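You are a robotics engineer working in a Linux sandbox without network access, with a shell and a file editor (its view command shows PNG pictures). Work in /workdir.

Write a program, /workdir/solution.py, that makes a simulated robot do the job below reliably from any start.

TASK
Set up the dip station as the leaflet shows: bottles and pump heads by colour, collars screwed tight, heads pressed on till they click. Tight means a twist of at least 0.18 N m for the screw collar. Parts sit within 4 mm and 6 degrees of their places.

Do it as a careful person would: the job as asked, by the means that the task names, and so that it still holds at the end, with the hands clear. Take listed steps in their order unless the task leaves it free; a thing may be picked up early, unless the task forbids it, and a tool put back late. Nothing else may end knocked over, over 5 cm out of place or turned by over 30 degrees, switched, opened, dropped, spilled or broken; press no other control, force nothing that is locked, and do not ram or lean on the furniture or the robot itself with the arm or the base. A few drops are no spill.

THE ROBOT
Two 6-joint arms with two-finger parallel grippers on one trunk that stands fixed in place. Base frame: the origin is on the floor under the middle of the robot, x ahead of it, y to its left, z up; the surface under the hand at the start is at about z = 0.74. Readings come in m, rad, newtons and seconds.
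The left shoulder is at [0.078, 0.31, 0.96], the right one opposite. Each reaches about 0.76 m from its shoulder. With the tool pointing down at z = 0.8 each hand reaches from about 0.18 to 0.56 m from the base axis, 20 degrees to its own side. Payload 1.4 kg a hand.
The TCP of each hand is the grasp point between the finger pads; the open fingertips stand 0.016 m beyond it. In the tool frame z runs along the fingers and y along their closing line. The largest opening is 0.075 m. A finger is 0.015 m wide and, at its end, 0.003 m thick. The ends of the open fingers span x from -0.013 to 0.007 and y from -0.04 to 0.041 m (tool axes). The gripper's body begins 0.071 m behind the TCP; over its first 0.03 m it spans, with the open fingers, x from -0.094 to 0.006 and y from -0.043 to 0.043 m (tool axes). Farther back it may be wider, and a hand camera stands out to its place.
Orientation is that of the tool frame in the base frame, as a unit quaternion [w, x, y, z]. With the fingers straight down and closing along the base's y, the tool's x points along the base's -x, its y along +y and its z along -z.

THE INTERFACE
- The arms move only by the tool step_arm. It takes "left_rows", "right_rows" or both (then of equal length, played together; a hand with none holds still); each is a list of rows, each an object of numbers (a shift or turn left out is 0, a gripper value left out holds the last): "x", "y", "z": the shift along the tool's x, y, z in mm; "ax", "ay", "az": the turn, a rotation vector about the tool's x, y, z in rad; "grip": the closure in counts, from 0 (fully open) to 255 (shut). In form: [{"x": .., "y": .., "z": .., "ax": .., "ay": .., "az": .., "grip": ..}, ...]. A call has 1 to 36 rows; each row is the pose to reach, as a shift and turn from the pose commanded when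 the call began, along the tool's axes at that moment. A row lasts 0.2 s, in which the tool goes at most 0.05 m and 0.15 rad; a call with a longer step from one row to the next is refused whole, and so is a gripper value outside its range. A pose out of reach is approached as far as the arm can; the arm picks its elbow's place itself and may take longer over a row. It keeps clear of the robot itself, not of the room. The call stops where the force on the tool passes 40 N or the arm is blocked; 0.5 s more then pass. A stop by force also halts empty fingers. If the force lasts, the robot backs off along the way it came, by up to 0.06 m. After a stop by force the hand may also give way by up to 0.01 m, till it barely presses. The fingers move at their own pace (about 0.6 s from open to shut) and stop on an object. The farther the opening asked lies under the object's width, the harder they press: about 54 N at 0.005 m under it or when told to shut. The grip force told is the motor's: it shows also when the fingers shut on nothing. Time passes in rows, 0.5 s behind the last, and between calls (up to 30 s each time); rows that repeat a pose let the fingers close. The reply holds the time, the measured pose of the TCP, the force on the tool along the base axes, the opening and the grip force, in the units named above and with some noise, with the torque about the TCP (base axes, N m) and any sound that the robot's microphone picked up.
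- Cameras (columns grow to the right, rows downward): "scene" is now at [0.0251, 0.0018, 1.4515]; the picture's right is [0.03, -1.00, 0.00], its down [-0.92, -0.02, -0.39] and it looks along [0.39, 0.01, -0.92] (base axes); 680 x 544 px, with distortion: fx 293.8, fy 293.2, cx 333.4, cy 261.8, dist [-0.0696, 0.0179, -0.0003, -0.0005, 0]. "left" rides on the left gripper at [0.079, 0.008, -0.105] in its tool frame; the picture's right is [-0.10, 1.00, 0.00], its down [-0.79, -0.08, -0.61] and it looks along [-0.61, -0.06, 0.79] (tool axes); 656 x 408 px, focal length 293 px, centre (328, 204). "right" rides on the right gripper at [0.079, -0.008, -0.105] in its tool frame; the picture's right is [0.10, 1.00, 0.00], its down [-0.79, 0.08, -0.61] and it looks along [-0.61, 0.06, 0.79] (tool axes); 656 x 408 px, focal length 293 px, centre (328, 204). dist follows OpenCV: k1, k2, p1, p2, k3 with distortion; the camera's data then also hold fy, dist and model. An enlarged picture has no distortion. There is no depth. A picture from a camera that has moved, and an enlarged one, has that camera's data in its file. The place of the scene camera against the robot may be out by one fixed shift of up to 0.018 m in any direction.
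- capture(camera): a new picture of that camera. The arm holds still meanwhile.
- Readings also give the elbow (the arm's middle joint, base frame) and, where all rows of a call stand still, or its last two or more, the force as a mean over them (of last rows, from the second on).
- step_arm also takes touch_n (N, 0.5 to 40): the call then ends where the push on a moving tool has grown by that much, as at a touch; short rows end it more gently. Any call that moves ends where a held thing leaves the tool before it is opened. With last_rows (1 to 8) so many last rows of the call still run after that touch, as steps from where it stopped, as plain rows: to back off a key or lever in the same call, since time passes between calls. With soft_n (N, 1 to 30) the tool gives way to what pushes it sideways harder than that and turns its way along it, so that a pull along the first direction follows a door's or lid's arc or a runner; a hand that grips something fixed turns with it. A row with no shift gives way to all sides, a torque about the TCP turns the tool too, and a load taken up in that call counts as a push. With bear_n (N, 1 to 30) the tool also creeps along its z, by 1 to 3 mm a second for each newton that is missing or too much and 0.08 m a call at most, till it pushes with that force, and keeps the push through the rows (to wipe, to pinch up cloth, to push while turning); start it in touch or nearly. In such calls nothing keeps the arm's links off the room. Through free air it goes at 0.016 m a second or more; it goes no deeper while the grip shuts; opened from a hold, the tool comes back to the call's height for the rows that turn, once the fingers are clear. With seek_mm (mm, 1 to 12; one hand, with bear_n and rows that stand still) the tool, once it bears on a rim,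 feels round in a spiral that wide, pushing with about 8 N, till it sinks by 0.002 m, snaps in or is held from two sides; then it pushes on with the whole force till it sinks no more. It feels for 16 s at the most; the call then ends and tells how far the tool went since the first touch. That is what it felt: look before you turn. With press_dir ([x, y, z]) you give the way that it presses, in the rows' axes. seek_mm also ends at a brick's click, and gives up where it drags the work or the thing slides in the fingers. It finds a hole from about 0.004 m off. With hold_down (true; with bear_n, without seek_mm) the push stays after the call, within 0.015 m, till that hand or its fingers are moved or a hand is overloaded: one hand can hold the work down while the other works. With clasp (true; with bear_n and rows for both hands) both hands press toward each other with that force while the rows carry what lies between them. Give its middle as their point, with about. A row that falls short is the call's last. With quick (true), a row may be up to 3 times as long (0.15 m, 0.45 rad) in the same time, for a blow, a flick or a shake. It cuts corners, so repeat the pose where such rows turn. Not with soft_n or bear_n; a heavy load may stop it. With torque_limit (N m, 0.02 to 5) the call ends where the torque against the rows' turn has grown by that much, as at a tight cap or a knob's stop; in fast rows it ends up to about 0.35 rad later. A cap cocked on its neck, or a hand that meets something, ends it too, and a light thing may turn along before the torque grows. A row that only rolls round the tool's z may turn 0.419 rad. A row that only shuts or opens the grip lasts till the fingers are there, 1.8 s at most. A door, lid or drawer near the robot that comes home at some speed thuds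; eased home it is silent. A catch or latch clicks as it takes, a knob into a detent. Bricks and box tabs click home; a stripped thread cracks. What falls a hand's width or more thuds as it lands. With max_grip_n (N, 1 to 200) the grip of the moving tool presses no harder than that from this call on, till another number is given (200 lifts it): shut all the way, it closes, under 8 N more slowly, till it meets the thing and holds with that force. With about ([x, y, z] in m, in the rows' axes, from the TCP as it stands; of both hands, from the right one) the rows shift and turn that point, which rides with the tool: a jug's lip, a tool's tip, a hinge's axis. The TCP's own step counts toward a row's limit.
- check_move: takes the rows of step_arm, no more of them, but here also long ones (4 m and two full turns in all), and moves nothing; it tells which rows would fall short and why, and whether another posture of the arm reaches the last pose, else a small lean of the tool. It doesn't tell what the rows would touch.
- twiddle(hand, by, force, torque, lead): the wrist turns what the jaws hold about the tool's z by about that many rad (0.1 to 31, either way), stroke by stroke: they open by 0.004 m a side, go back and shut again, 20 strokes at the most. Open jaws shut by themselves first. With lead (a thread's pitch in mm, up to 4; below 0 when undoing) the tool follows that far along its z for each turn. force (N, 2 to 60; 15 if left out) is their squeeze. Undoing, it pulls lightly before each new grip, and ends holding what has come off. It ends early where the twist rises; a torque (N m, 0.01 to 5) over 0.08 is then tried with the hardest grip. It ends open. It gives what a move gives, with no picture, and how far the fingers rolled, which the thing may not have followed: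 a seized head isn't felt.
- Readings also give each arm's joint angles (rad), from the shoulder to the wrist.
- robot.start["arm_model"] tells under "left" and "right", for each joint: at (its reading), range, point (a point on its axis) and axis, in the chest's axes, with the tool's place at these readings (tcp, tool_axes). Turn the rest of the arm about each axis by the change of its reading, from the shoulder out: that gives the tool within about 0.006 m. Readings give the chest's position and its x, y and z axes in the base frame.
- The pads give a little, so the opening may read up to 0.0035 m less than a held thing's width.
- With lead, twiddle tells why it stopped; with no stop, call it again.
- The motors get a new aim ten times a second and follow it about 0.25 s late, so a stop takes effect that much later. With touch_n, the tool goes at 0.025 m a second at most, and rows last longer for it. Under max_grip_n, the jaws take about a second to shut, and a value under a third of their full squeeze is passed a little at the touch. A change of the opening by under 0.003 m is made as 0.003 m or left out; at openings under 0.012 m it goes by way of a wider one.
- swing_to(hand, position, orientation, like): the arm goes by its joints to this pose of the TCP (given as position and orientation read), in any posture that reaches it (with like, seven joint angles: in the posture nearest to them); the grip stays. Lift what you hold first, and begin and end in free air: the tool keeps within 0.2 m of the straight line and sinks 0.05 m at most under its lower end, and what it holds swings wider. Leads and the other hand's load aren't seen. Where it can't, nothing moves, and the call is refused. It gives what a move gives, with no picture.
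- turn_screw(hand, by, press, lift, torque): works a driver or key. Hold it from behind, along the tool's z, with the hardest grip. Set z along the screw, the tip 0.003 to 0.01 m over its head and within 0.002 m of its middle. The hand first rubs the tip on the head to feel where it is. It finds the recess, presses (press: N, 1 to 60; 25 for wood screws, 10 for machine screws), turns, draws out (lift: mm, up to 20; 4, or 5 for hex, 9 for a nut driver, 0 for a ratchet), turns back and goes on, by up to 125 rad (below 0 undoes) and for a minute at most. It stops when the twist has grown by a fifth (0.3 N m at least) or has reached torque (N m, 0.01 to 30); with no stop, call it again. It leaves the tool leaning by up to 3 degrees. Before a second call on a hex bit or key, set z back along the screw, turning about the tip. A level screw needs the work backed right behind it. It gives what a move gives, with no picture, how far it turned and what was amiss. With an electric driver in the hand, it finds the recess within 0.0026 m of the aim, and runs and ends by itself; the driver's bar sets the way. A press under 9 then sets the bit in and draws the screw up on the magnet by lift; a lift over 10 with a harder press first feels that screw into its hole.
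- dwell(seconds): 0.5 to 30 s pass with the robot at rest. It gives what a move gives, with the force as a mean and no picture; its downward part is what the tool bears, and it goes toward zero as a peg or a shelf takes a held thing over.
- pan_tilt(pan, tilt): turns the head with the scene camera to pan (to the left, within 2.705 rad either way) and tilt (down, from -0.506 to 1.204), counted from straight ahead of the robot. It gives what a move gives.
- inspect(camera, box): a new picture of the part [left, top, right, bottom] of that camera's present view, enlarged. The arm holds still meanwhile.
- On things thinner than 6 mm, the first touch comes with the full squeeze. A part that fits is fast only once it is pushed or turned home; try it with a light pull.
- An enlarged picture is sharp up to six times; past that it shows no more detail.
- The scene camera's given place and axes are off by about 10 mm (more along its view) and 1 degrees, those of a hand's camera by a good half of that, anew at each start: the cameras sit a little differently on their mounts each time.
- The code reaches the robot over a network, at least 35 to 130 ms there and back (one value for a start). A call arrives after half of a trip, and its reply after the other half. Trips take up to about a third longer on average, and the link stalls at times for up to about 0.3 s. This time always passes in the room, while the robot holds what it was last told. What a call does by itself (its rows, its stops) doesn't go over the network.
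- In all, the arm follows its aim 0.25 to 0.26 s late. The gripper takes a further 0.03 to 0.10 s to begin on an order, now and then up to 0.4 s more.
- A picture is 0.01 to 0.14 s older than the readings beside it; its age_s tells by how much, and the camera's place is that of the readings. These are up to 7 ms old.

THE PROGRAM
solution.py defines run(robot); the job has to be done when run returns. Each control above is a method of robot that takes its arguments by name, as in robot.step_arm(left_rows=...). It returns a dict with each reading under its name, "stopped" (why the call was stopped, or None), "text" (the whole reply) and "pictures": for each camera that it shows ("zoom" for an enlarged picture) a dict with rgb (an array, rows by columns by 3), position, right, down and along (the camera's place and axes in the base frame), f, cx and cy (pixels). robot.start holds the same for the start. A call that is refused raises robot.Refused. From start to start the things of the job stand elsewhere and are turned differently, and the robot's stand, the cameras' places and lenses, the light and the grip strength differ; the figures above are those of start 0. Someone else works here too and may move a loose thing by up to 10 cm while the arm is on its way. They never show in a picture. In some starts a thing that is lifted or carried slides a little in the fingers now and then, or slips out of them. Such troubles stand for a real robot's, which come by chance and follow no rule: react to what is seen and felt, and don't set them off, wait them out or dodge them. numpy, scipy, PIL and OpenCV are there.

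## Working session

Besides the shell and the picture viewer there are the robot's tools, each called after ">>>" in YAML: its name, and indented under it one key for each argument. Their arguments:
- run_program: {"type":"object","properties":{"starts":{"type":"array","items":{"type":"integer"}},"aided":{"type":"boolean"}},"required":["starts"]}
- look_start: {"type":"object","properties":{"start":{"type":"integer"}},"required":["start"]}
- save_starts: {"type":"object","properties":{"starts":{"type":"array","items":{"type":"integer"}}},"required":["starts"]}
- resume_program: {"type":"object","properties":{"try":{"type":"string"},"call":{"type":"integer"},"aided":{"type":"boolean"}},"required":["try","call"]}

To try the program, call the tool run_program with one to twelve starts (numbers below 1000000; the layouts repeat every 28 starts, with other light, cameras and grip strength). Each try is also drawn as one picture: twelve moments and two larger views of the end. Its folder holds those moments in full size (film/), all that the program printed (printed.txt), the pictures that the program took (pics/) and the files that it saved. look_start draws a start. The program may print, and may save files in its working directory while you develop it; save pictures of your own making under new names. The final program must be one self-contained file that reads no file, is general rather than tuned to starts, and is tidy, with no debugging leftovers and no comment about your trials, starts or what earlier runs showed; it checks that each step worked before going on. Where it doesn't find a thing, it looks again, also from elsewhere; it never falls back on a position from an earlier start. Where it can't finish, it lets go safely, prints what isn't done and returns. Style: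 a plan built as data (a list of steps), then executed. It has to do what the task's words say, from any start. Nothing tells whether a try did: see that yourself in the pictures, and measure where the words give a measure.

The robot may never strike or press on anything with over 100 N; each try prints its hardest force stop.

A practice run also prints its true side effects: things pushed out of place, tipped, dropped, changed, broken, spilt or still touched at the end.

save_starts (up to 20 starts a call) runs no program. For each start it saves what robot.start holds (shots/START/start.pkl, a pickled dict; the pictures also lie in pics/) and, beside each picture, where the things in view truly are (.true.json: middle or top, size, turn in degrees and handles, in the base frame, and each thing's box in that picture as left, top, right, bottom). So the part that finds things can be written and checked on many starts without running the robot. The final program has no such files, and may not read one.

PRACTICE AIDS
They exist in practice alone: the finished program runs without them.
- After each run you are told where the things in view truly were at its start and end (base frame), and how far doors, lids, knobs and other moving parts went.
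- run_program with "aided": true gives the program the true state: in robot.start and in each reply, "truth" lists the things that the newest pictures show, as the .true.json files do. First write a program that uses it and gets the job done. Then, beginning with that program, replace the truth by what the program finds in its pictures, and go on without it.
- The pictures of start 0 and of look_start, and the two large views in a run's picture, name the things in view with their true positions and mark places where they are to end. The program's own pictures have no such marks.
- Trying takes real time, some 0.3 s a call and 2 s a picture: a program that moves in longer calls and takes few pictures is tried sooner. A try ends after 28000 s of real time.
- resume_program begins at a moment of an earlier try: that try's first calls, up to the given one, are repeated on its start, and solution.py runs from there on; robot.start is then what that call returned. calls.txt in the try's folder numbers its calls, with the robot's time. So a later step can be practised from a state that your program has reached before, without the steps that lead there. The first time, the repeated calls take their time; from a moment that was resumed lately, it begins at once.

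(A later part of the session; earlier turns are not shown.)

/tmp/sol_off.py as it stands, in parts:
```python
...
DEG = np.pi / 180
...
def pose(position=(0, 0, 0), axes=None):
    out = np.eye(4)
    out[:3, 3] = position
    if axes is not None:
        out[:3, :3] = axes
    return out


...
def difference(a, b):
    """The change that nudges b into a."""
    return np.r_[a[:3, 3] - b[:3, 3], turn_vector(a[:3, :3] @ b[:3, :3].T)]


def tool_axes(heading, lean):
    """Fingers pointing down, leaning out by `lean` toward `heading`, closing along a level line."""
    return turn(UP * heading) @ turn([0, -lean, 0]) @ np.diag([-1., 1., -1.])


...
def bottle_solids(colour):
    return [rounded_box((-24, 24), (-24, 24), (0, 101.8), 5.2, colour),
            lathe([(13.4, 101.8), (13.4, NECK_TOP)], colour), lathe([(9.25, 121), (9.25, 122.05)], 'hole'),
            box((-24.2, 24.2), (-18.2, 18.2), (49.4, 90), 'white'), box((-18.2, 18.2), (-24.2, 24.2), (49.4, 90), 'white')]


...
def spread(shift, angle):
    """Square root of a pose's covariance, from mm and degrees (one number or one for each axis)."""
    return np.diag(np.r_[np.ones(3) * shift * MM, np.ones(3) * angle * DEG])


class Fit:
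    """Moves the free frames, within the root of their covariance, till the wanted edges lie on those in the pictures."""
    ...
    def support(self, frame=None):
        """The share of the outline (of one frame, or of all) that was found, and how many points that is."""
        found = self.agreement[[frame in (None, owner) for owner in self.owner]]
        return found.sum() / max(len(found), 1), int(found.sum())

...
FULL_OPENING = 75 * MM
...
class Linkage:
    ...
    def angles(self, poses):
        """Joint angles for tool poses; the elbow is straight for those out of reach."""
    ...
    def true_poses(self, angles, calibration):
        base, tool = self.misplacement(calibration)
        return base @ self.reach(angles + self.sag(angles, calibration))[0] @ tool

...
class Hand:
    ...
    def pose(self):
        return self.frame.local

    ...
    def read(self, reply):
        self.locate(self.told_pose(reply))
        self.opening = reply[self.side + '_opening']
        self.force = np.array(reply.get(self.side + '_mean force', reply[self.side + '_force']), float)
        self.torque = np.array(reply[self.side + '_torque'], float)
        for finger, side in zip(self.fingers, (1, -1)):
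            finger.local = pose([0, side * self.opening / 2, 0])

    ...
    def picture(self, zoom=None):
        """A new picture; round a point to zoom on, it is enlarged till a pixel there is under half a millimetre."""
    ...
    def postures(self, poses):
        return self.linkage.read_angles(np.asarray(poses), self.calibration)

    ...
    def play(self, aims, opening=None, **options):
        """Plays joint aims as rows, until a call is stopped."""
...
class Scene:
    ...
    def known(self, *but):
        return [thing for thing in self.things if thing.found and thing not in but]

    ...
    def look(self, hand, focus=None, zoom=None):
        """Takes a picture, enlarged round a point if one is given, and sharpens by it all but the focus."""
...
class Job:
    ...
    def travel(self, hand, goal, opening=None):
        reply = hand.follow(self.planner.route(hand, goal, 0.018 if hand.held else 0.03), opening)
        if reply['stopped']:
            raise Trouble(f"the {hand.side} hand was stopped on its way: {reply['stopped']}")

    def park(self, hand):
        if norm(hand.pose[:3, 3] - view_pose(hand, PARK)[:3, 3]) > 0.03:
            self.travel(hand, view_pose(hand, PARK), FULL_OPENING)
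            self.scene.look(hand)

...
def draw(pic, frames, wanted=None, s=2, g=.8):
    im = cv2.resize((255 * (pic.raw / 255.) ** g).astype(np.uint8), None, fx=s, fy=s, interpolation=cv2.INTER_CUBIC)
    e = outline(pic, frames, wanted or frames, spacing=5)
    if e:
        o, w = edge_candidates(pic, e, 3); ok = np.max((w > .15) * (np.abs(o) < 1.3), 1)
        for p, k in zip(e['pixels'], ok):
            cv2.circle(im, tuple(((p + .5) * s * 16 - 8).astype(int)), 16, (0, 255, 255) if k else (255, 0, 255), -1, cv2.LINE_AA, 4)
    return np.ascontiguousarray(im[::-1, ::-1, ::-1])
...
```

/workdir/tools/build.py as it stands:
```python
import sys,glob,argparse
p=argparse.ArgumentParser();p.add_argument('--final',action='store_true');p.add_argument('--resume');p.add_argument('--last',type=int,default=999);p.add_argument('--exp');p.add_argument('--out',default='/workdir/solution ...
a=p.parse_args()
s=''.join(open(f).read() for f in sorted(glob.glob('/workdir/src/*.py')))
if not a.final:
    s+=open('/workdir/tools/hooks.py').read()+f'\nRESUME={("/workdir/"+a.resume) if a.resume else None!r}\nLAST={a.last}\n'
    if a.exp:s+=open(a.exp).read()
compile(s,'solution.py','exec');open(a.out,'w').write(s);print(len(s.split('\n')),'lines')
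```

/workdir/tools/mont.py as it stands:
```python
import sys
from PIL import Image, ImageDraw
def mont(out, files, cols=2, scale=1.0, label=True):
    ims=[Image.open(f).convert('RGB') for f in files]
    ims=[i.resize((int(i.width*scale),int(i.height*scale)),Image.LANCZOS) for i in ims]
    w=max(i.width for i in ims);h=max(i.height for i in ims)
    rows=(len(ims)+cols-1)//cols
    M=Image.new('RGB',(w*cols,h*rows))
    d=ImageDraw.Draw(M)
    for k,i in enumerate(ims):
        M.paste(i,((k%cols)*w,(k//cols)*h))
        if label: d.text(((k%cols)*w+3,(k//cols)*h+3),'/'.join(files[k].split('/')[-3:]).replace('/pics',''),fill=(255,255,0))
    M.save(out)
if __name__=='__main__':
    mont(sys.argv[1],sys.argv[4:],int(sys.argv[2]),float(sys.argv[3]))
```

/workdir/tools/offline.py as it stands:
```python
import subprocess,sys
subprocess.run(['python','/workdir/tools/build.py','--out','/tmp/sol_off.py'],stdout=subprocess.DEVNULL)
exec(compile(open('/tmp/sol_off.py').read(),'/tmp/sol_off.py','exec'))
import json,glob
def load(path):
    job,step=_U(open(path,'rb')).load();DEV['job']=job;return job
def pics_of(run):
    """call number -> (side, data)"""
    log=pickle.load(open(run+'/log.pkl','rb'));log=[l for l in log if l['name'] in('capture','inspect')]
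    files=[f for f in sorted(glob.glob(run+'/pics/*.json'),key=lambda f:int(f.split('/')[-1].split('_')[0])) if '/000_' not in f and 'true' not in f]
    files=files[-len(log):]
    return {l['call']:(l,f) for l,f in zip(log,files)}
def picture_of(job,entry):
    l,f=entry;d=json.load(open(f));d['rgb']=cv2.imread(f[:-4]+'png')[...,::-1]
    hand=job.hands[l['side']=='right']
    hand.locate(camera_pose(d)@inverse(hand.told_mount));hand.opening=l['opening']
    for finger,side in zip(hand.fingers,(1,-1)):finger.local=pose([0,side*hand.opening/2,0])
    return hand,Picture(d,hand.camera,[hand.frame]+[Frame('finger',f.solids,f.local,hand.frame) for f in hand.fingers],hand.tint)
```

```bash
cd /workdir && cat > /tmp/exp.py <<'E'
def experiment(job):
    sc=job.scene;hand=job.hands[1];out=[]
    job.park(job.hands[0])
    job.travel(hand,pose((.575,-.03,.86),tool_axes(25*DEG,45*DEG)),FULL_OPENING)
    sc.look(hand)
    def shot(tag):
        p=hand.picture();b=hand.pose
        for k in range(2):f=Fit([p],[sc.table]+sc.known(),[sc.station],[hand.frame],spread(3,.5))
        out.append(dict(tag=tag,seen=hand.pose,model=hand.linkage.true_poses(hand.angles[None],hand.calibration)[0],angles=hand.angles,aim=hand.aim,force=hand.force,torque=hand.torque,sup=f.support()))
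        hand.slack=difference(hand.pose,out[-1]['model'])
    a0=hand.aim.copy();shot('0')
    for j in range(6):
        for s in (1,.5,0,-1,-.5,0):
            a=a0+np.eye(6)[j]*s*[.03,.03,.03,.06,.06,.06][j]
            hand.play([(a+hand.aim)/2,a,a]);shot((j,s))
    rng=np.random.default_rng(0)
    for k in range(14):
        a=a0+rng.normal(size=6)*[.012,.012,.012,.03,.03,.03]
        hand.play([(a+hand.aim)/2,a,a]);shot('r')
    pickle.dump(out,open('play.pkl','wb'))
E
python tools/build.py --resume runs/010_start0/ck_0032.pkl --exp /tmp/exp.py
```

```text
1418 lines
```

>>> resume_program:
  try: "010_start0"
  call: 32
  aided: true

```text
start 0: the program ran to its end; ended at 138 s after 103 calls; force stops 0; side effects: none; picture: runs/011_start0/film.png
truly, at the start (base frame, m): drip pan middle [0.38, 0.172, 0.752], turned -61.0 degrees; red dip bottle middle [0.68, 0.226, 0.801], turned -93.0 degrees; pump middle [0.628, -0.24, 0.826], turned -90.0 degrees; yellow dip bottle middle [0.525, 0.213, 0.801], turned -97.0 degrees; pump middle [0.628, -0.3, 0.826], turned -90.0 degrees; green dip bottle middle [0.627, 0.407, 0.801], turned -46.0 degrees; pump middle [0.628, -0.36, 0.826], turned -90.0 degrees; screw collar middle [0.56, -0.216, 0.749], turned -94.0 degrees; red pump head middle [0.343, -0.15, 0.752], turned 172.0 degrees; screw collar middle [0.484, -0.251, 0.749], turned -95.0 degrees; yellow pump head middle [0.335, -0.29, 0.752], turned -168.0 degrees; screw collar middle [0.56, -0.371, 0.749], turned -85.0 degrees; green pump head middle [0.42, -0.017, 0.752], turned -151.0 degrees
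truly, at the end (base frame, m): drip pan middle [0.38, 0.172, 0.752], turned -61.0 degrees; red dip bottle middle [0.68, 0.226, 0.801], turned -93.0 degrees; yellow dip bottle middle [0.525, 0.213, 0.801], turned -97.0 degrees; green dip bottle middle [0.627, 0.407, 0.801], turned -46.0 degrees; screw collar middle [0.56, -0.216, 0.749], turned -94.0 degrees; red pump head middle [0.343, -0.15, 0.752], turned 172.0 degrees; screw collar middle [0.484, -0.251, 0.749], turned -95.0 degrees; yellow pump head middle [0.335, -0.29, 0.752], turned -168.0 degrees; green pump head middle [0.42, -0.017, 0.752], turned -151.0 degrees; leaflet middle [0.848, 0.251, 0.873], turned -87.0 degrees
```

```bash
cd /workdir && cat > /tmp/a.py <<'E'
exec(open('/workdir/tools/offline.py').read())
job=load('/workdir/runs/010_start0/ck_0032.pkl');h=job.hands[1]
D=pickle.load(open('/workdir/runs/011_start0/play.pkl','rb'))
E=np.array([h.postures([d['seen']])[0]-d['angles'] for d in D]);E-=np.median(E,0)
X=np.array([difference(d['seen'],d['model'])/U for d in D]);X-=np.median(X,0)
for d,e,x in zip(D,E,X):print(d['tag'],'%.2f'%d['sup'][0],'q',(d['angles']-D[0]['angles'])*1e3,'lag',(d['aim']-d['angles'])*1e3,'err',e*1e3,x[:3])
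E
python /tmp/a.py
```

```text
0 0.82 q [0. 0. 0. 0. 0. 0.] lag [ 0.7 -0.8 -1.6 -7.4  7.8 10.1] err [-0.7 -1.7 -0.7  2.9 -0.2  0.5] [ 0.1 -0.3  0.6]
(0, 1) 0.82 q [28.4  1.8 -1.  -4.3  1.   2.7] lag [ 2.2 -2.6 -0.5 -3.   6.8  7.4] err [-3.  -0.8  1.2 -0.8 -2.2 -1. ] [ 0.7 -1.2  0. ]
(0, 0.5) 0.82 q [17.1  1.3 -0.9 -3.9  1.   2.2] lag [-1.4 -2.1 -0.6 -3.4  6.7  7.9] err [ 2.8 -0.2  1.  -0.9 -2.1 -0.5] [-1.   1.7 -0.3]
(0, 0) 0.83 q [ 1.5 -0.2 -1.8 -9.9  0.5  1.9] lag [-0.8 -0.6  0.3  2.6  7.2  8.2] err [ 2.7  0.8 -1.6  0.4 -1.4 -0.5] [-0.5  1.8 -0. ]
(0, -1) 0.82 q [-27.9  -1.4   3.4 -11.5   0.9   1. ] lag [-1.4  0.6 -4.9  4.1  6.9  9.1] err [ 3.5  0.6 -1.2  0.   0.8  0.3] [-0.5  1.9  0. ]
(0, -0.5) 0.82 q [-16.    0.5  -0.7  -9.    0.8   1.7] lag [ 1.7 -1.3 -0.9  1.6  6.9  8.4] err [-1.8 -0.5  1.5 -1.5  0.2  0.1] [ 0.5 -0.8 -0.2]
(0, 0) 0.83 q [-2.1  0.   0.1 -9.8  0.8  1.7] lag [ 2.8 -0.8 -1.7  2.5  7.   8.4] err [-2.2  0.2  0.  -0.   0.1  0.4] [ 0.6 -0.9 -0.2]
(1, 1) 0.82 q [  1.   26.6  -0.5 -11.4   1.1   3.5] lag [-0.3  2.6 -1.1  4.1  6.6  6.6] err [-2.2  0.  -1.9  1.4  0.4 -0.5] [ 1.  -0.8  0.4]
(1, 0.5) 0.82 q [ 2.  24.4 -4.9 -9.9  3.5  3.1] lag [ -1.3 -10.2   3.3   2.6   4.3   7. ] err [-2.5  2.2 -0.9  0.6 -0.6 -0.1] [ 0.6 -1.  -1. ]
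(1, 0) 0.83 q [ 3.5  7.2 -1.1 -8.1  4.4  3.6] lag [-2.8 -8.  -0.5  0.8  3.3  6.5] err [-3.3  2.6 -0.1 -0.3 -2.6 -0.7] [ 0.6 -1.2 -1.4]
(1, -1) 0.83 q [  2.1 -19.8  -4.9  -6.5   3.6   3.5] lag [ -1.4 -11.    3.3  -0.8   4.2   6.6] err [-1.3  1.5  1.6 -1.4 -0.1  0.1] [ 0.1 -0.7 -1.3]
(1, -0.5) 0.83 q [  0.9 -16.7  -5.4  -6.8   3.1   4.1] lag [-0.2  0.9  3.8 -0.6  4.7  6. ] err [ 0.2 -1.9  2.  -1.4  0.8 -0.1] [-0.1  0.   0.4]
(1, 0) 0.84 q [ 2.  -1.1 -3.2 -9.2  3.8  4.5] lag [-1.3  0.3  1.6  1.9  4.   5.6] err [-1.4 -0.4 -2.   2.3 -0.9 -0.3] [ 0.5 -0.3  0.5]
(2, 1) 0.82 q [ 1.9  0.3 27.  -8.2  3.5  5.3] lag [-1.2 -1.1  1.4  0.8  4.3  4.8] err [-0.7  0.3 -1.5  1.7  0.1 -0. ] [ 0.3 -0.3 -0. ]
(2, 0.5) 0.81 q [-0.  -0.3 13.4 -8.5  2.9  5.2] lag [ 0.7 -0.6  0.1  1.2  4.9  4.9] err [ 0.7  0.2 -1.4  2.2 -0.4 -0.2] [-0.2  0.4 -0. ]
(2, 0) 0.83 q [ 1.9 -0.1 -1.  -8.2  4.1  4.5] lag [-1.2 -0.7 -0.5  0.9  3.7  5.6] err [-1.2 -0.9  1.1 -0.6 -1.4 -0. ] [ 0.2 -0.4  0. ]
(2, -1) 0.84 q [  1.4  -1.1 -30.6  -8.3   4.2   4.1] lag [-0.7  0.3 -0.9  0.9  3.5  6. ] err [-0.4 -2.3  4.2 -3.4 -0.1  0. ] [-0.2 -0.2  0.1]
(2, -0.5) 0.82 q [  0.9  -0.1 -22.5  -8.3   3.6   4.4] lag [-0.2 -0.7  5.9  1.   4.1  5.7] err [ 0.2 -2.3  2.6 -1.8  0.3  0. ] [-0.2  0.1  0.4]
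(2, 0) 0.82 q [ 2.9 -0.1 -4.  -8.4  4.1  5. ] lag [-2.2 -0.7  2.5  1.   3.7  5.1] err [-2.  -0.3 -0.5  0.5 -0.6 -0.1] [ 0.6 -0.7  0.2]
(3, 1) 0.83 q [ 2.4 -0.7  1.2 42.3  3.3  5.7] lag [-1.7 -0.1 -2.8 10.4  4.5  4.4] err [-1.4  1.  -3.   3.3 -0.4  0.6] [ 0.6 -0.4 -0.1]
(3, 0.5) 0.83 q [ 1.7 -1.2  3.4 34.5  3.8  5.4] lag [ -1.1   0.4  -4.9 -11.9   4.    4.7] err [-0.7  1.4 -3.4  5.5 -0.8  0.8] [ 0.  -0.2 -0.5]
(3, 0) 0.83 q [ 0.2 -0.4 -2.5  7.3  3.6  4.6] lag [  0.5  -0.4   0.9 -14.7   4.2   5.5] err [ 0.5  0.   0.1  2.7 -1.   0.6] [-0.7  0.3 -0.6]
(3, -1) 0.82 q [ -0.1  -0.3   2.9 -62.    4.    3.5] lag [ 0.8 -0.5 -4.5 -5.4  3.7  6.6] err [ 1.7  0.   0.9 -0.7  1.6  1.1] [-0.5  0.7 -0.2]
(3, -0.5) 0.83 q [  0.3  -0.5   1.3 -51.8   4.6   4.7] lag [ 0.4 -0.3 -2.8 14.4  3.2  5.4] err [ 0.9  0.5 -1.7  0.9 -0.  -0.4] [0.  0.7 0.2]
(3, 0) 0.83 q [ -1.4   0.4  -0.7 -19.1   2.5   4.4] lag [ 2.1 -1.2 -0.8 11.8  5.3  5.7] err [ 2.5 -0.7  0.9 -0.7  1.5  0.6] [-0.6  1.1  0.1]
(4, 1) 0.81 q [  0.1  -0.1   2.1 -17.8  56.7   4.4] lag [ 0.6 -0.7 -3.6 10.5 11.1  5.7] err [ 1.6 -0.3  0.4 -1.2  0.9  0.7] [-0.2  0.8  0.1]
(4, 0.5) 0.83 q [ -0.4   0.4  -0.4 -17.4  45.7   4.5] lag [ 1.1 -1.2 -1.2 10.1 -7.9  5.7] err [ 1.7 -0.6  2.4 -3.   4.3  0.1] [-0.2  0.3 -0.2]
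(4, 0) 0.83 q [ -0.7   0.9  -1.2 -18.8  13.6   4.4] lag [ 1.4 -1.7 -0.4 11.5 -5.8  5.7] err [ 1.6 -0.9  0.7 -0.8  2.9  0.2] [-0.1  0.5  0.3]
(4, -1) 0.82 q [  0.6   1.   -2.4 -18.7 -44.5   5.2] lag [ 0.1 -1.8  0.8 11.3 -7.7  4.9] err [ 0.  -0.8  0.9 -0.2  2.4 -0.3] [ 0.1 -0.3  0. ]
(4, -0.5) 0.83 q [ -0.1   1.9  -6.2 -10.8 -33.    4.9] lag [ 0.8 -2.7  4.7  3.5 10.7  5.2] err [ 0.6 -1.6  0.9  0.  -1.6 -0.1] [-0.3  0.6  0.4]
(4, 0) 0.82 q [ 0.4  0.7 -0.6 -9.8 -3.5  4.8] lag [ 0.3 -1.5 -0.9  2.5 11.3  5.3] err [ 0.   0.1 -0.1  0.2 -2.4 -0.1] [-0.1  0.5 -0.2]
(5, 1) 0.81 q [ -0.2   0.8  -2.4 -10.7  -1.   61. ] lag [ 0.9 -1.6  0.9  3.4  8.7  9.1] err [ 1.5 -0.2 -0.4 -0.1  0.6 -0.1] [-0.2  0.8  0.1]
(5, 0.5) 0.81 q [-0.9  1.7 -0.4 -9.1 -0.8 47.7] lag [ 1.6 -2.5 -1.2  1.8  8.5 -7.6] err [ 1.9 -0.5  1.4 -0.5  0.   1.4] [-0.7  1.  -0.2]
(5, 0) 0.82 q [ 0.1  1.4 -4.9 -9.7 -0.9 16.4] lag [ 0.6 -2.2  3.3  2.4  8.7 -6.3] err [ 0.8 -0.5 -0.2  0.1  0.   1. ] [-0.1  0.6  0.2]
(5, -1) 0.83 q [ -0.9   0.9  -1.6 -10.9  -0.8 -43.8] lag [ 1.6 -1.7  0.   3.6  8.6 -6.1] err [ 1.2  0.1 -2.4  3.2 -0.2  1.7] [-0.3  0.9  0.3]
(5, -0.5) 0.83 q [ -0.2   1.   -4.  -10.7  -0.1 -31.2] lag [ 0.9 -1.8  2.4  3.3  7.8 11.3] err [ 0.5  0.1 -2.1  2.8 -0.9 -0.4] [-0.1  0.5  0.2]
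(5, 0) 0.82 q [ 0.5  1.1 -0.5 -9.7  0.5 -0.5] lag [ 0.2 -1.9 -1.   2.3  7.3 10.6] err [-0.2  0.1  0.3 -0.9 -1.9 -0.6] [ 0.   0.3 -0.1]
r 0.83 q [ 1.3  1.1  1.5 -7.8 -3.2  8.8] lag [ 0.9 -3.5  4.6  3.6 -5.2 12.1] err [-1.   0.5  0.4  0.2  1.9 -0.7] [ 0.3 -0.8 -0.6]
r 0.81 q [ 13.8   5.8  -7.1 -31.5  -6.7   8.8] lag [  2.5   4.7  -2.9 -13.8  -4.2   2.5] err [-2.2 -1.2  0.7 -0.   2.5  0.4] [ 0.8 -1.4  0.4]
r 0.83 q [-29.1   2.8 -13.5 -31.3  -9.3   3.9] lag [ 1.9 -6.2 -3.   2.   0.7 -3.3] err [ 4.2  0.5  1.3 -0.3  3.2  2.3] [-1.2  1.7 -0.7]
r 0.82 q [  4.8  12.3  -5.3  23.7 -10.1  10.4] lag [ 0.9 -0.6  2.3  9.9 -2.1 10.3] err [-1.8 -0.4 -1.9  2.3  2.4 -0.1] [ 0.9 -1.   0.4]
r 0.81 q [ 10.2   7.4  -7.4 -25.4  -7.2   9.3] lag [ 1.3 -7.1 -3.1 -9.6  1.3  7.4] err [-2.9  2.1  1.1 -0.3 -0.3 -0.3] [ 0.4 -1.5 -1.6]
r 0.82 q [-13.3   1.8   0.6  -9.1   1.8  10.8] lag [ 1.9 -5.1 -4.  18.  12.4 10. ] err [ 3.5  2.9 -1.9  1.1  0.1  0.6] [-0.8  1.9 -1.1]
r 0.81 q [ -8.3   2.9   5.5  25.2 -21.   49.2] lag [ 1.2 -5.3  2.4 12.2 -9.   6.3] err [-1.4  2.2 -2.9  3.3  4.2 -0.3] [ 0.8 -1.2 -0.7]
r 0.80 q [16.7  8.8 -3.8 -1.3 43.5 60.2] lag [  0.2  -0.3   5.4 -15.5   8.    8.7] err [-1.6 -1.2  1.7 -1.4 -0.5  0. ] [ 0.4 -0.7  0.1]
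r 0.80 q [ 20.9  16.8  -4.5 -26.5  16.6  35.9] lag [  1.4  -1.8   7.2 -17.1  -8.9  -6.1] err [-3.4 -1.7  1.8 -0.5  1.4  0.6] [ 0.9 -1.9  0.3]
r 0.83 q [-15.3  10.6   9.2  -8.2 -21.6  -2.4] lag [ 0.5 -6.6 -5.6 21.7 -6.2 -7.3] err [ 2.8  3.4 -1.4  0.6  4.4  1.9] [-0.4  0.9 -1.5]
r 0.82 q [ -5.8  -7.2  21.7 -14.8   8.2  -1.8] lag [ 1.3 -7.6 -2.4 -7.4  9.5  4.1] err [-2.8  2.7 -1.7  3.  -1.5  0.9] [ 0.4 -1.2 -1.4]
r 0.82 q [ 17.4  12.6   9.4 -61.9   9.5  23.6] lag [  2.3   2.5  -3.3 -11.5  -0.2   7.1] err [-2.2 -0.7 -0.5  0.6  1.  -0.3] [ 0.8 -1.1  0.5]
r 0.80 q [ 10.2   1.9  14.3 -56.4  -9.6  28.7] lag [  2.5 -10.1   6.    9.5  -2.5   9.4] err [ 3.3  2.4  1.3 -2.8  3.  -0.4] [-0.8  1.2 -1.4]
r 0.82 q [  2.1  21.1  -0.2 -35.6  -7.6 -14.6] lag [-0.8  2.1  0.9  9.2  4.  -8.1] err [ 2.5 -0.8 -0.8  0.8 -0.8  0.8] [-0.6  1.6  0.6]
```

```bash
cd /workdir && cat > /tmp/a.py <<'E'
exec(open('/workdir/tools/offline.py').read())
R='/workdir/runs/010_start0';P=pics_of(R)
for ck,name,calls in(('0093','yellow bottle',(78,80,88)),('0062','pan',(46,48,55))):
  job=load(R+f'/ck_{ck}.pkl');sc=job.scene;t=[t for t in sc.things if t.name==name][0];b=t.local
  for c in calls:
    for s in((1,1.5),(3,3),(6,6)):
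        t.local=b
        hand,p=picture_of(job,P[c])
        f=Fit([p],[sc.table]+sc.known(),[t],[t],spread(*s))
        sd=np.sqrt(np.diag(f.root@f.covariance@f.root.T))/U
        print(c,s,difference(t.world,hand.pose@b)/U,'%.2f %d'%f.support(),sd)
    cv2.imwrite(f'/tmp/o_{c}.jpg',draw(p,[sc.table]+sc.known(),[t]))
E
python /tmp/a.py; python tools/mont.py view/a.jpg 2 0.7 /tmp/o_78.jpg /tmp/o_88.jpg /tmp/o_46.jpg /tmp/o_55.jpg
```

```text
78 (1, 1.5) [ 0.8  0.7 -0.4  1.6  0.1 -2.6] 0.62 193 [0.1 0.3 0.1 0.2 0.1 0.4]
78 (3, 3) [ 0.9  0.7 -0.4  1.7  0.1 -3. ] 0.62 192 [0.1 0.3 0.1 0.2 0.1 0.5]
78 (6, 6) [ 0.9  0.7 -0.4  1.7  0.1 -3.1] 0.62 192 [0.1 0.3 0.1 0.2 0.1 0.5]
80 (1, 1.5) [ 0.8 -0.3 -0.4  0.4 -1.6 -1.7] 0.64 196 [0.3 0.1 0.1 0.1 0.2 0.4]
80 (3, 3) [ 0.9 -0.3 -0.4  0.4 -1.6 -1.9] 0.64 196 [0.3 0.2 0.1 0.1 0.2 0.5]
80 (6, 6) [ 0.9 -0.3 -0.4  0.4 -1.6 -1.9] 0.63 195 [0.3 0.2 0.1 0.1 0.2 0.5]
88 (1, 1.5) [ 0.5 -0.4 -0.4  0.3 -1.4 -1.9] 0.66 204 [0.3 0.1 0.1 0.1 0.2 0.4]
88 (3, 3) [ 0.6 -0.5 -0.3  0.3 -1.5 -2.1] 0.66 203 [0.3 0.1 0.1 0.1 0.2 0.5]
88 (6, 6) [ 0.6 -0.5 -0.3  0.3 -1.6 -2.2] 0.66 204 [0.3 0.1 0.1 0.1 0.2 0.5]
46 (1, 1.5) [-0.7  1.2  1.2  1.6 -0.4  0.3] 0.82 179 [0.5 0.7 0.1 0.3 0.6 0. ]
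46 (3, 3) [-2.   3.2  1.1  1.4 -0.2  0.3] 0.82 169 [0.8 1.2 0.2 0.4 0.7 0. ]
46 (6, 6) [-2.7  4.2  1.   1.2  0.1  0.3] 0.84 169 [0.9 1.3 0.2 0.4 0.7 0. ]
48 (1, 1.5) [-0.   0.   0.1  0.2 -0.2 -0. ] 0.77 177 [0.3 1.  0.3 0.1 1.3 0. ]
48 (3, 3) [ 1.3  2.5  1.5  0.2 -5.7  0. ] 0.82 167 [0.3 2.8 0.3 0.1 1.  0. ]
48 (6, 6) [-0.4 19.6 -0.   0.3  0.8 -0. ] 0.75 126 [0.2 0.1 0.1 0.1 0.7 0. ]
55 (1, 1.5) [-0.1 -0.   0.1 -0.6 -0.   0.1] 0.75 170 [0.3 1.  0.3 0.1 1.4 0. ]
55 (3, 3) [ 1.3  2.4  1.4 -0.5 -5.9  0.1] 0.77 154 [0.3 2.8 0.3 0.1 1.  0. ]
55 (6, 6) [-0.4 20.9 -0.  -0.5  0.6  0. ] 0.58 117 [0.1 0.1 0.1 0.1 0.4 0. ]
```

View /workdir/view/a.jpg

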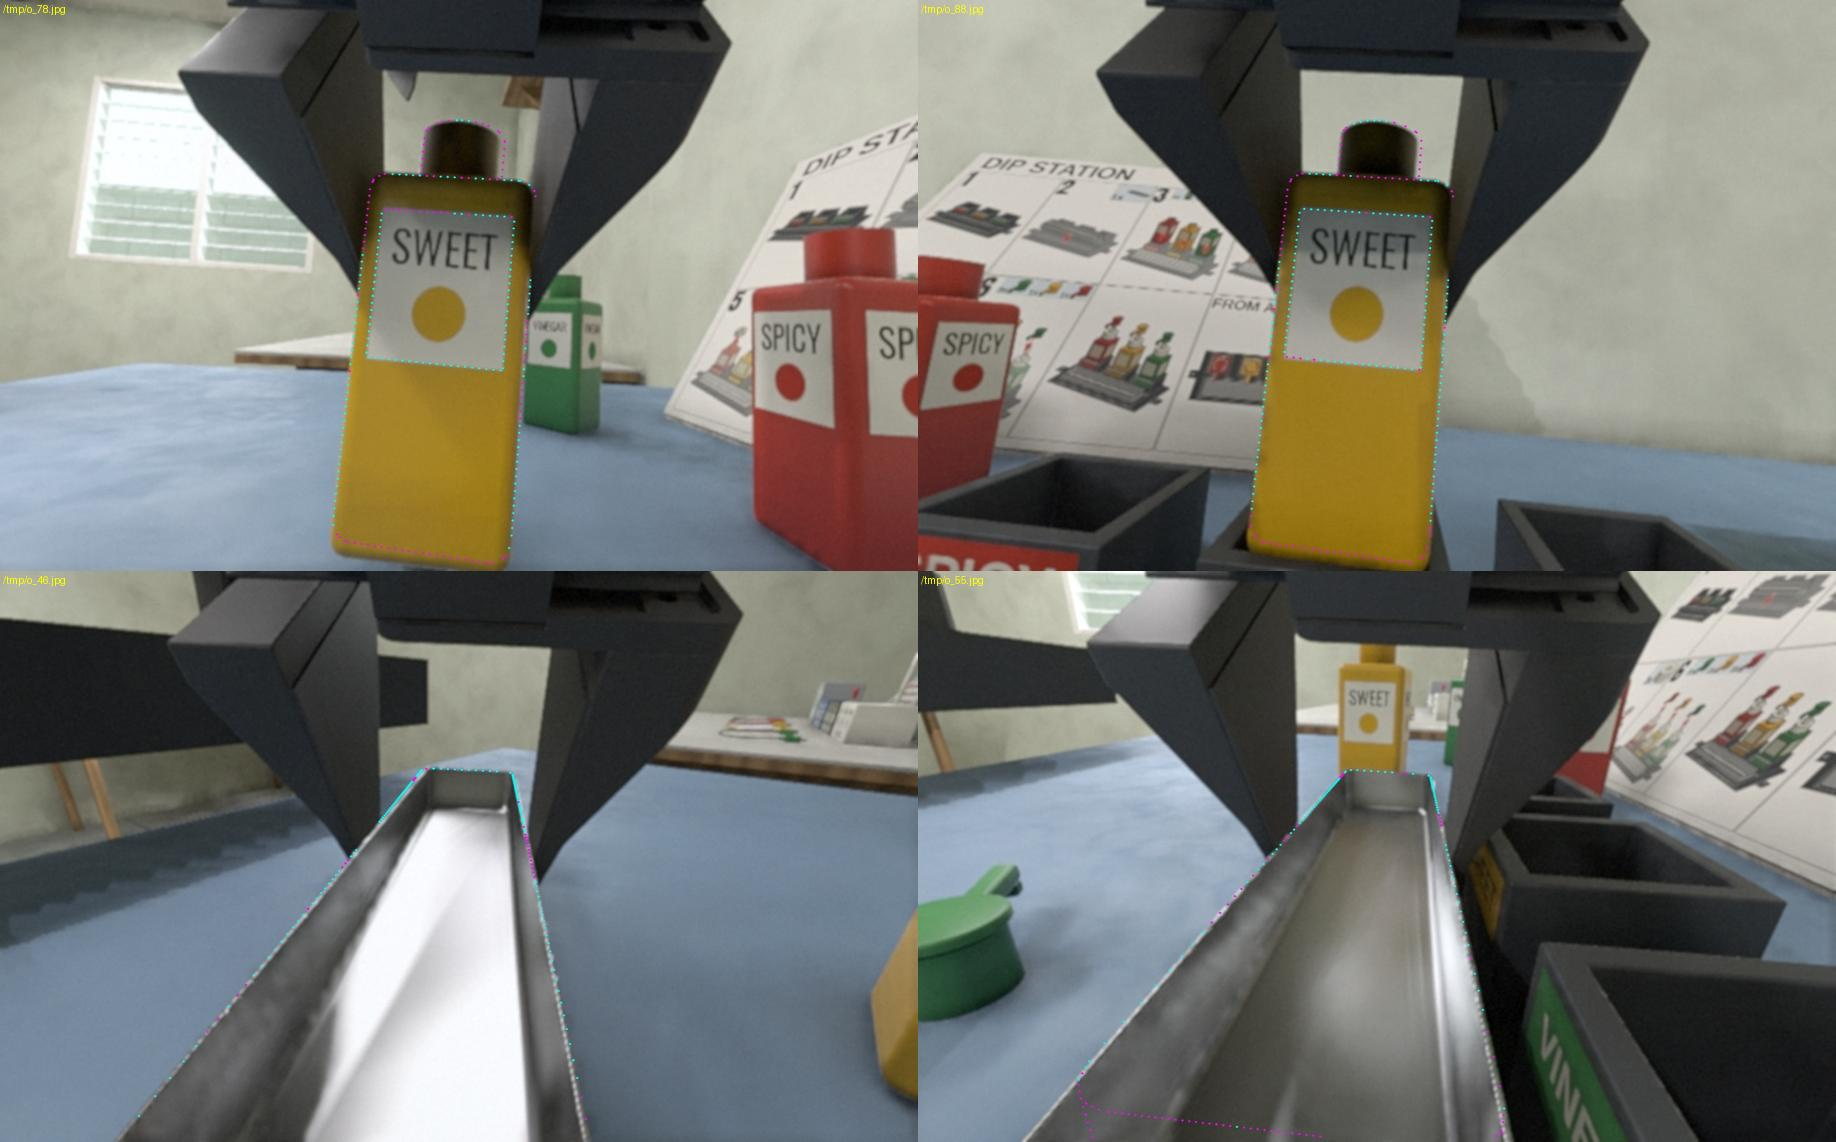

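```bash
cd /workdir && cat tools/par.json | head -c 1500; echo; cat tools/shapes.py | head -70; cat > /tmp/a.py <<'E'
exec(open('/workdir/tools/offline.py').read())
R='/workdir/runs/010_start0';P=pics_of(R)
job=load(R+'/ck_0093.pkl');sc=job.scene;t=sc.bottles['yellow']
t.solids=t.solids[:3]
hand,p=picture_of(job,P[88]);b=t.local
for k in range(2):f=Fit([p],[sc.table]+sc.known(),[t],[t],spread(4,4))
print(difference(t.world,hand.pose@b)/U,f.support())
t.solids=bottle_solids('yellow')
im=draw(p,[sc.table]+sc.known(),[t],s=3,g=.5)
cv2.imwrite('/workdir/view/a.jpg',im[200:,650:1300])
E
python /tmp/a.py
```

```text
{"sx": 4.973788596071632, "sy": 0.08172414726114728, "kxx": 0.0, "px0": -104.58529463597293, "px1": 35.955517625200955, "py": 134.6644666775448, "pz": 4.301284307740538, "po": 30.485204350212108, "pw": 6.0352126362475955, "ph": 45.04301955029656, "pp": 84.99571754529222, "rx0": -96.56173549491977, "rx1": -41.181383008128144, "ry": 113.34831216508391, "rw": 0.14708810260618677, "rh": 12.443366213250314, "lw": 26.201521804257478, "lz0": 25.191691225956244, "lz1": 43.363425700588046, "ux0": -47.08263825821743, "ux1": -22.376846110143003, "uy": 157.15542313322038, "uz": 2.3439466556306447, "kx": 35.04282156198893, "ky": 99.99865492231437, "kz": 3.862374700759632, "kw": 21.6353411077987, "ko": 99.76562570352064, "ki": 90.26087600107608, "kt": 119.34605084873587, "kb": 111.69834266080417, "bh": 101.71492878296563, "br": 5.203227166308022, "nr": 13.388548937900762, "nh": 122, "ni": 9.235969434025114, "blw": 18.17810431309577, "bl0": 49.36075454852308, "bl1": 89.94373828639286, "ts": 4.432803419481661, "tb": 6.872759950825775, "tz": 131.8851462582052, "fr": 12.993899709316867, "f0": 111.28876274012617, "f1": 111.66852783847385, "lr": 7.86364165118947, "l0": 79.44693557037456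, "c0": 69.22300524150434, "tr": 2.963896487797149, "tt": 152, "cr": 18.923460316473538, "ch": 18, "ci": 7.483264353262247, "hr": 12.791575416327376, "hc": 14.979043678013692, "h0": 20.662882826612062, "hh": 24, "sl": 47.82639091696596, "sw": 3.755533699949845, "s0": 15.26819351816826, "s1": 20.237990336472983, "n
exec(open('/workdir/tools/dev.py').read())
FP={'xf':6.5,'zt':16,'xt': -5.9, 'st': 2.22, 'zk': -12.7, 'sk': 6.35, 'xp': -11.9, 'zp': 9.8, 'z2': -51.2, 's2': 22.25, 'xb': -65.6, 'sb': 1.8, 'xft': 5.9, 's3': 22.4, 's0': 0.55, 'zc': 14.0}
def finger_(p,sg,bar):
    m=lambda P:[(x,sg*(s+p['s0']),z) for x,s,z in P]
    xk=p['xp']+(p['xb']-p['xp'])*(p['zk']-p['zp'])/(-60-p['zp']);x2=p['xp']+(p['xb']-p['xp'])*(p['z2']-p['zp'])/(-60-p['zp'])
    tip=Solid(m([(p['xft'],0,p['zc']),(p['xft'],p['st'],p['zc']),(p['xt'],0,p['zt']),(p['xt'],p['st']-1,p['zt']),(3,0,p['zt']),(3,p['st']-1,p['zt']),(p['xp'],0,p['zp']),(p['xp'],2,p['zp']),(p['xf'],0,p['zk']),(p['xf'],p['sk'],p['zk']),(xk,0,p['zk']),(xk,4,p['zk'])]),'finger')
    mid=Solid(m([(p['xf'],0,p['zk']),(p['xf'],p['sk'],p['zk']),(xk,0,p['zk']),(xk,4,p['zk']),(p['xf'],3,p['z2']),(p['xf'],p['s2'],p['z2']),(x2,p['sb'],p['z2']),(x2,12,p['z2']),(p['xf'],3,-60),(p['xf'],p['s3'],-60),(p['xb'],p['sb'],-60),(p['xb'],14,-60)]),'finger')
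    base=[box((-70,7.5),(-36*sg if bar else 0,24*sg),(-76 if bar else -63,-58),'finger',mute=True)]
    return [tip,mid]+base
FS={'left':(finger_(FP,1,1),finger_(FP,-1,0)),'right':(finger_(FP,1,0),finger_(FP,-1,1))}
BODY=[box((-94,2),(-43,43),(-101,-70),'finger',mute=True)]
def nominal(h):
    sg=1 if h=='left' else -1
    al=unit(np.array([-.609,-.06*sg,.791]));ri=unit(np.array([-.098*sg,.995,0]))
    return pose([.0792,.0076*sg,-.1051],Rotation.from_matrix(np.array([ri,np.cross(al,ri),al]).T).as_matrix())
def handpic(p,h,tp,o,mount):
    tool=Frame('tool',BODY,tp);cam=Frame('cam',local=mount,parent=tool)
    return Picture(p,cam,[tool,Frame('f',FS[h][0],pose([0,o/2,0]),tool),Frame('f',FS[h][1],pose([0,-o/2,0]),tool)])
def mount_of(obs,h):
    pics=[handpic(p,h,np.eye(4),o,nominal(h)) for p,o in obs]
    for p in pics[1:]:p.frame=pics[0].frame
    F=Fit(pics,[],[g for p in pics for g in p.gripper[1:]],{pics[0].frame:spread(7,.45)},reach=44)
    return pics[0].frame.local
def setshade(n,lo,hi,sl=(.06,.06,.2)):
    f=PAINTS.index(n);SHADE_LOW[f]=lo;SHADE_HIGH[f]=hi;SHADE_SLACK[f]=sl
setshade('finger',[-.08,-.08,2.5],[.08,.12,4.5]);setshade('black',[-.1,-.08,2.3],[.08,.15,4.6])
setshade('table',[-.45,.08,3.8],[-.12,.35,5.3]);setshade('red',[.6,-.3,3],[2,.3,4.8],(.2,.2,.2));setshade('yellow',[.1,-2.8,3],[.5,-.8,5],(.1,.3,.2))
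setshade('green',[-1.4,-1,3],[-.35,-.15,4.8],(.15,.1,.2));setshade('white',[-.05,-.12,4.4],[.08,.08,5.6]);setshade('wood',[.15,-.75,3.6],[.45,-.25,5.1],(.08,.1,.2))
PAR=dict(sx=0.,sy=0.,kxx=0.,px0=-98,px1=42,py=136,pz=6,po=30.5,pw=5,ph=51,pp=85,rx0=-91.5,rx1=-32.5,ry=116,rw=4,rh=16,lw=25,lz0=30,lz1=47,ux0=-38,ux1=-18,uy=156,uz=6,
 kx=35,ky=98,kz=6,kw=17,ko=98,ki=88,kt=118,kb=108,
 bh=104,br=4,nr=14,nh=122,ni=9.5,blw=19,bl0=48,bl1=92,
 ts=4.5,tb=7,tz=134,fr=13,f0=108,f1=110,lr=7.5,l0=84,c0=74,tr=2.6,tt=152,
 cr=18,ch=18,ci=7.3,
 hr=13,hc=15,h0=20,hh=24,sl=48,sw=3.5,s0=14,s1=21,nl=41,nz=10,
 ax=110,ay=25,az=24,ar=5,aw=1.)
if os.path.exists('/workdir/tools/par.json'):PAR.update(json.load(open('/workdir/tools/par.json')))
def build(p):
    g=type('P',(),p);S={}
    st=[box((g.px0,g.px1),(-g.py,g.py),(0,g.pz),'black'),box((g.ux0,g.ux1),(-g.uy,g.uy),(0,g.uz-.01),'black')]+walls((g.rx0,g.rx1),(-g.ry,g.ry),(g.pz,g.rh),g.rw,'black')
    for y,c in((g.pp,'red'),(0,'yellow'),(-g.pp,'green')):
        st+=walls((-g.po,g.po),(y-g.po,y+g.po),(g.pz,g.ph),g.pw,'black')+[box((-g.po-.2,-g.po+1),(y-g.lw,y+g.lw),(g.lz0,g.lz1),c)]
    inv=lambda L,d:[Solid(s.points/MM+d,PAINTS[s.paint]) for s in L]
    S['station']=inv(st,[g.sx,g.sy,0])
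    S['rack']=[box((-g.kx,g.kx),(-g.ky,g.ky),(0,g.kz),'wood'),box((-g.kw,g.kw),(-g.ko,g.ko),(g.kb,g.kt),'wood')]+[box((-g.kw,g.kw),(s*g.ki,s*g.ko),(g.kz,g.kt),'wood') for s in(-1,1)]
    for c in('red','yellow','green'):
        S[c+' dip bottle']=[rounded_box((-24,24),(-24,24),(0,g.bh),g.br,c),lathe([(g.nr,g.bh),(g.nr,g.nh)],c),lathe([(g.ni,g.nh-1),(g.ni,g.nh+.05)],c if 0 else 'hole'),
          box((-24.2,24.2),(-g.blw,g.blw),(g.bl0,g.bl1),'white'),box((-g.blw,g.blw),(-24.2,24.2),(g.bl0,g.bl1),'white')]
        S[c+' pump head']=[lathe([(g.hr,0),(g.hr,g.h0)],c),lathe([(g.hc-.7,g.h0),(g.hc,g.h0+.7),(g.hc,g.hh-.8),(g.hc-.8,g.hh)],c),box((-g.sl,0),(-g.sw,g.sw),(g.s0,g.s1),c),box((-g.sl,-g.nl),(-g.sw,g.sw),(g.nz,g.s0),c)]
    S['pump']=[lathe([(g.tr,0),(g.tr,g.c0)],'white',12),lathe([(g.tr,g.c0),(g.lr,g.l0),(g.lr,g.f0)],'white'),lathe([(g.fr,g.f0),(g.fr,g.f1)],'white'),lathe([(g.tb,g.f1),(g.tb,g.tz-.8),(g.tb-.8,g.tz)],'white'),lathe([(g.ts,g.tz),(g.ts,g.tt-1),(g.ts-1,g.tt)],'white')]
    S['screw collar']=[lathe([(g.cr,0),(g.cr,g.ch)],'white'),lathe([(g.ci,g.ch-1),(g.ci,g.ch+.05)],'hole')]
    S['drip pan']=[rounded_box((-g.ay,g.ay),(-g.ax,g.ax),(0,g.az),g.ar,'steel',bevel=False)]
    return S
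def world(start,S):
    t=json.load(open(f'/workdir/shots/{start}/pics/000_scene.true.json'))['things']
    F=[Frame('table',[box((150,900),(-620,620),(700,740),'table',mute=True)]),Frame('station',S['station'],pose([.603,0,.74])),Frame('rack',S['rack'],pose([.628,-.3,.74]))]
    for x in t:
        p=np.array([*x['centre'][:2],x['foot_top_z'][0]]);R=turn(UP*(x['yaw']+90)*DEG)
        if 'head' in x['name']:p=p+R@[.0165,0,0]
        F.append(Frame(x['name'],S[x['name']],pose(p,R)))
    return F
[ 0.5  0.2 -2.1  0.  -0.3  0.5] (np.float64(0.551219512195122), 113)
```

View /workdir/view/a.jpg

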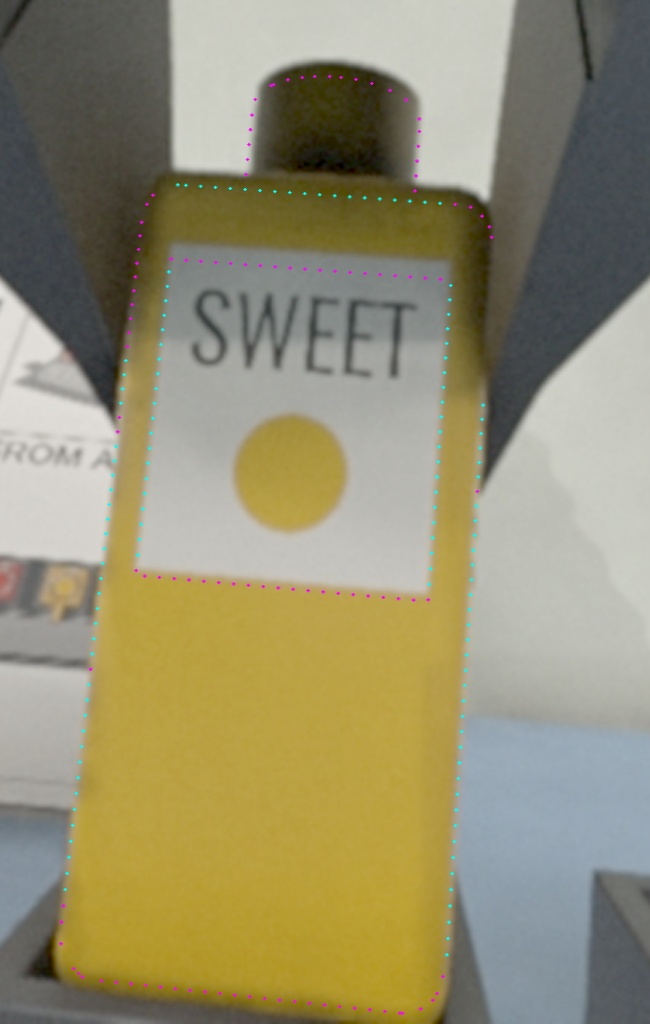

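```bash
cd /workdir && python -c "
import json
for s in (0,3,8):
  t=json.load(open(f'shots/{s}/pics/000_scene.true.json'))['things']
  for x in t:
    if 'yellow' in x['name'] or 'pan' in x['name'] or x['name'] in('pump','screw collar'):print(s,{k:v for k,v in x.items() if k not in('box',)})
" | cut -c1-330 | awk '!seen[$1 $3 $4 $5]++' | head -20
```

```text
0 {'name': 'drip pan', 'centre': [0.38, 0.172, 0.752], 'size': [0.22, 0.05, 0.024], 'yaw': -61.0, 'tilt': 0, 'foot_top_z': [0.74, 0.764]}
0 {'name': 'pump', 'centre': [0.628, -0.24, 0.826], 'size': [0.026, 0.026, 0.152], 'yaw': -90.0, 'tilt': 0, 'foot_top_z': [0.75, 0.902]}
0 {'name': 'yellow dip bottle', 'centre': [0.525, 0.213, 0.801], 'size': [0.048, 0.048, 0.122], 'yaw': -97.0, 'tilt': 0, 'foot_top_z': [0.74, 0.862]}
0 {'name': 'screw collar', 'centre': [0.56, -0.216, 0.749], 'size': [0.038, 0.036, 0.018], 'yaw': -94.0, 'tilt': 0, 'foot_top_z': [0.74, 0.758]}
0 {'name': 'yellow pump head', 'centre': [0.335, -0.29, 0.752], 'size': [0.03, 0.063, 0.024], 'yaw': -168.0, 'tilt': 0, 'foot_top_z': [0.74, 0.764]}
3 {'name': 'drip pan', 'centre': [0.405, 0.263, 0.752], 'size': [0.22, 0.05, 0.024], 'yaw': -78.0, 'tilt': 0, 'foot_top_z': [0.74, 0.764]}
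3 {'name': 'pump', 'centre': [0.628, -0.24, 0.826], 'size': [0.026, 0.026, 0.152], 'yaw': -90.0, 'tilt': 0, 'foot_top_z': [0.75, 0.902]}
3 {'name': 'yellow dip bottle', 'centre': [0.535, 0.241, 0.801], 'size': [0.048, 0.048, 0.122], 'yaw': -68.0, 'tilt': 0, 'foot_top_z': [0.74, 0.862]}
3 {'name': 'screw collar', 'centre': [0.525, -0.2, 0.749], 'size': [0.038, 0.036, 0.018], 'yaw': -119.0, 'tilt': 0, 'foot_top_z': [0.74, 0.758]}
3 {'name': 'yellow pump head', 'centre': [0.441, -0.348, 0.752], 'size': [0.03, 0.063, 0.024], 'yaw': -146.0, 'tilt': 0, 'foot_top_z': [0.74, 0.764]}
8 {'name': 'drip pan', 'centre': [0.412, 0.22, 0.752], 'size': [0.22, 0.05, 0.024], 'yaw': -83.0, 'tilt': 0, 'foot_top_z': [0.74, 0.764]}
8 {'name': 'pump', 'centre': [0.628, -0.24, 0.826], 'size': [0.026, 0.026, 0.152], 'yaw': -90.0, 'tilt': 0, 'foot_top_z': [0.75, 0.902]}
8 {'name': 'yellow dip bottle', 'centre': [0.535, 0.243, 0.801], 'size': [0.048, 0.048, 0.122], 'yaw': -69.0, 'tilt': 0, 'foot_top_z': [0.74, 0.862]}
8 {'name': 'screw collar', 'centre': [0.516, -0.211, 0.749], 'size': [0.038, 0.036, 0.018], 'yaw': -64.0, 'tilt': 0, 'foot_top_z': [0.74, 0.758]}
8 {'name': 'yellow pump head', 'centre': [0.467, -0.4, 0.752], 'size': [0.03, 0.063, 0.024], 'yaw': 169.0, 'tilt': 0, 'foot_top_z': [0.74, 0.764]}
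```

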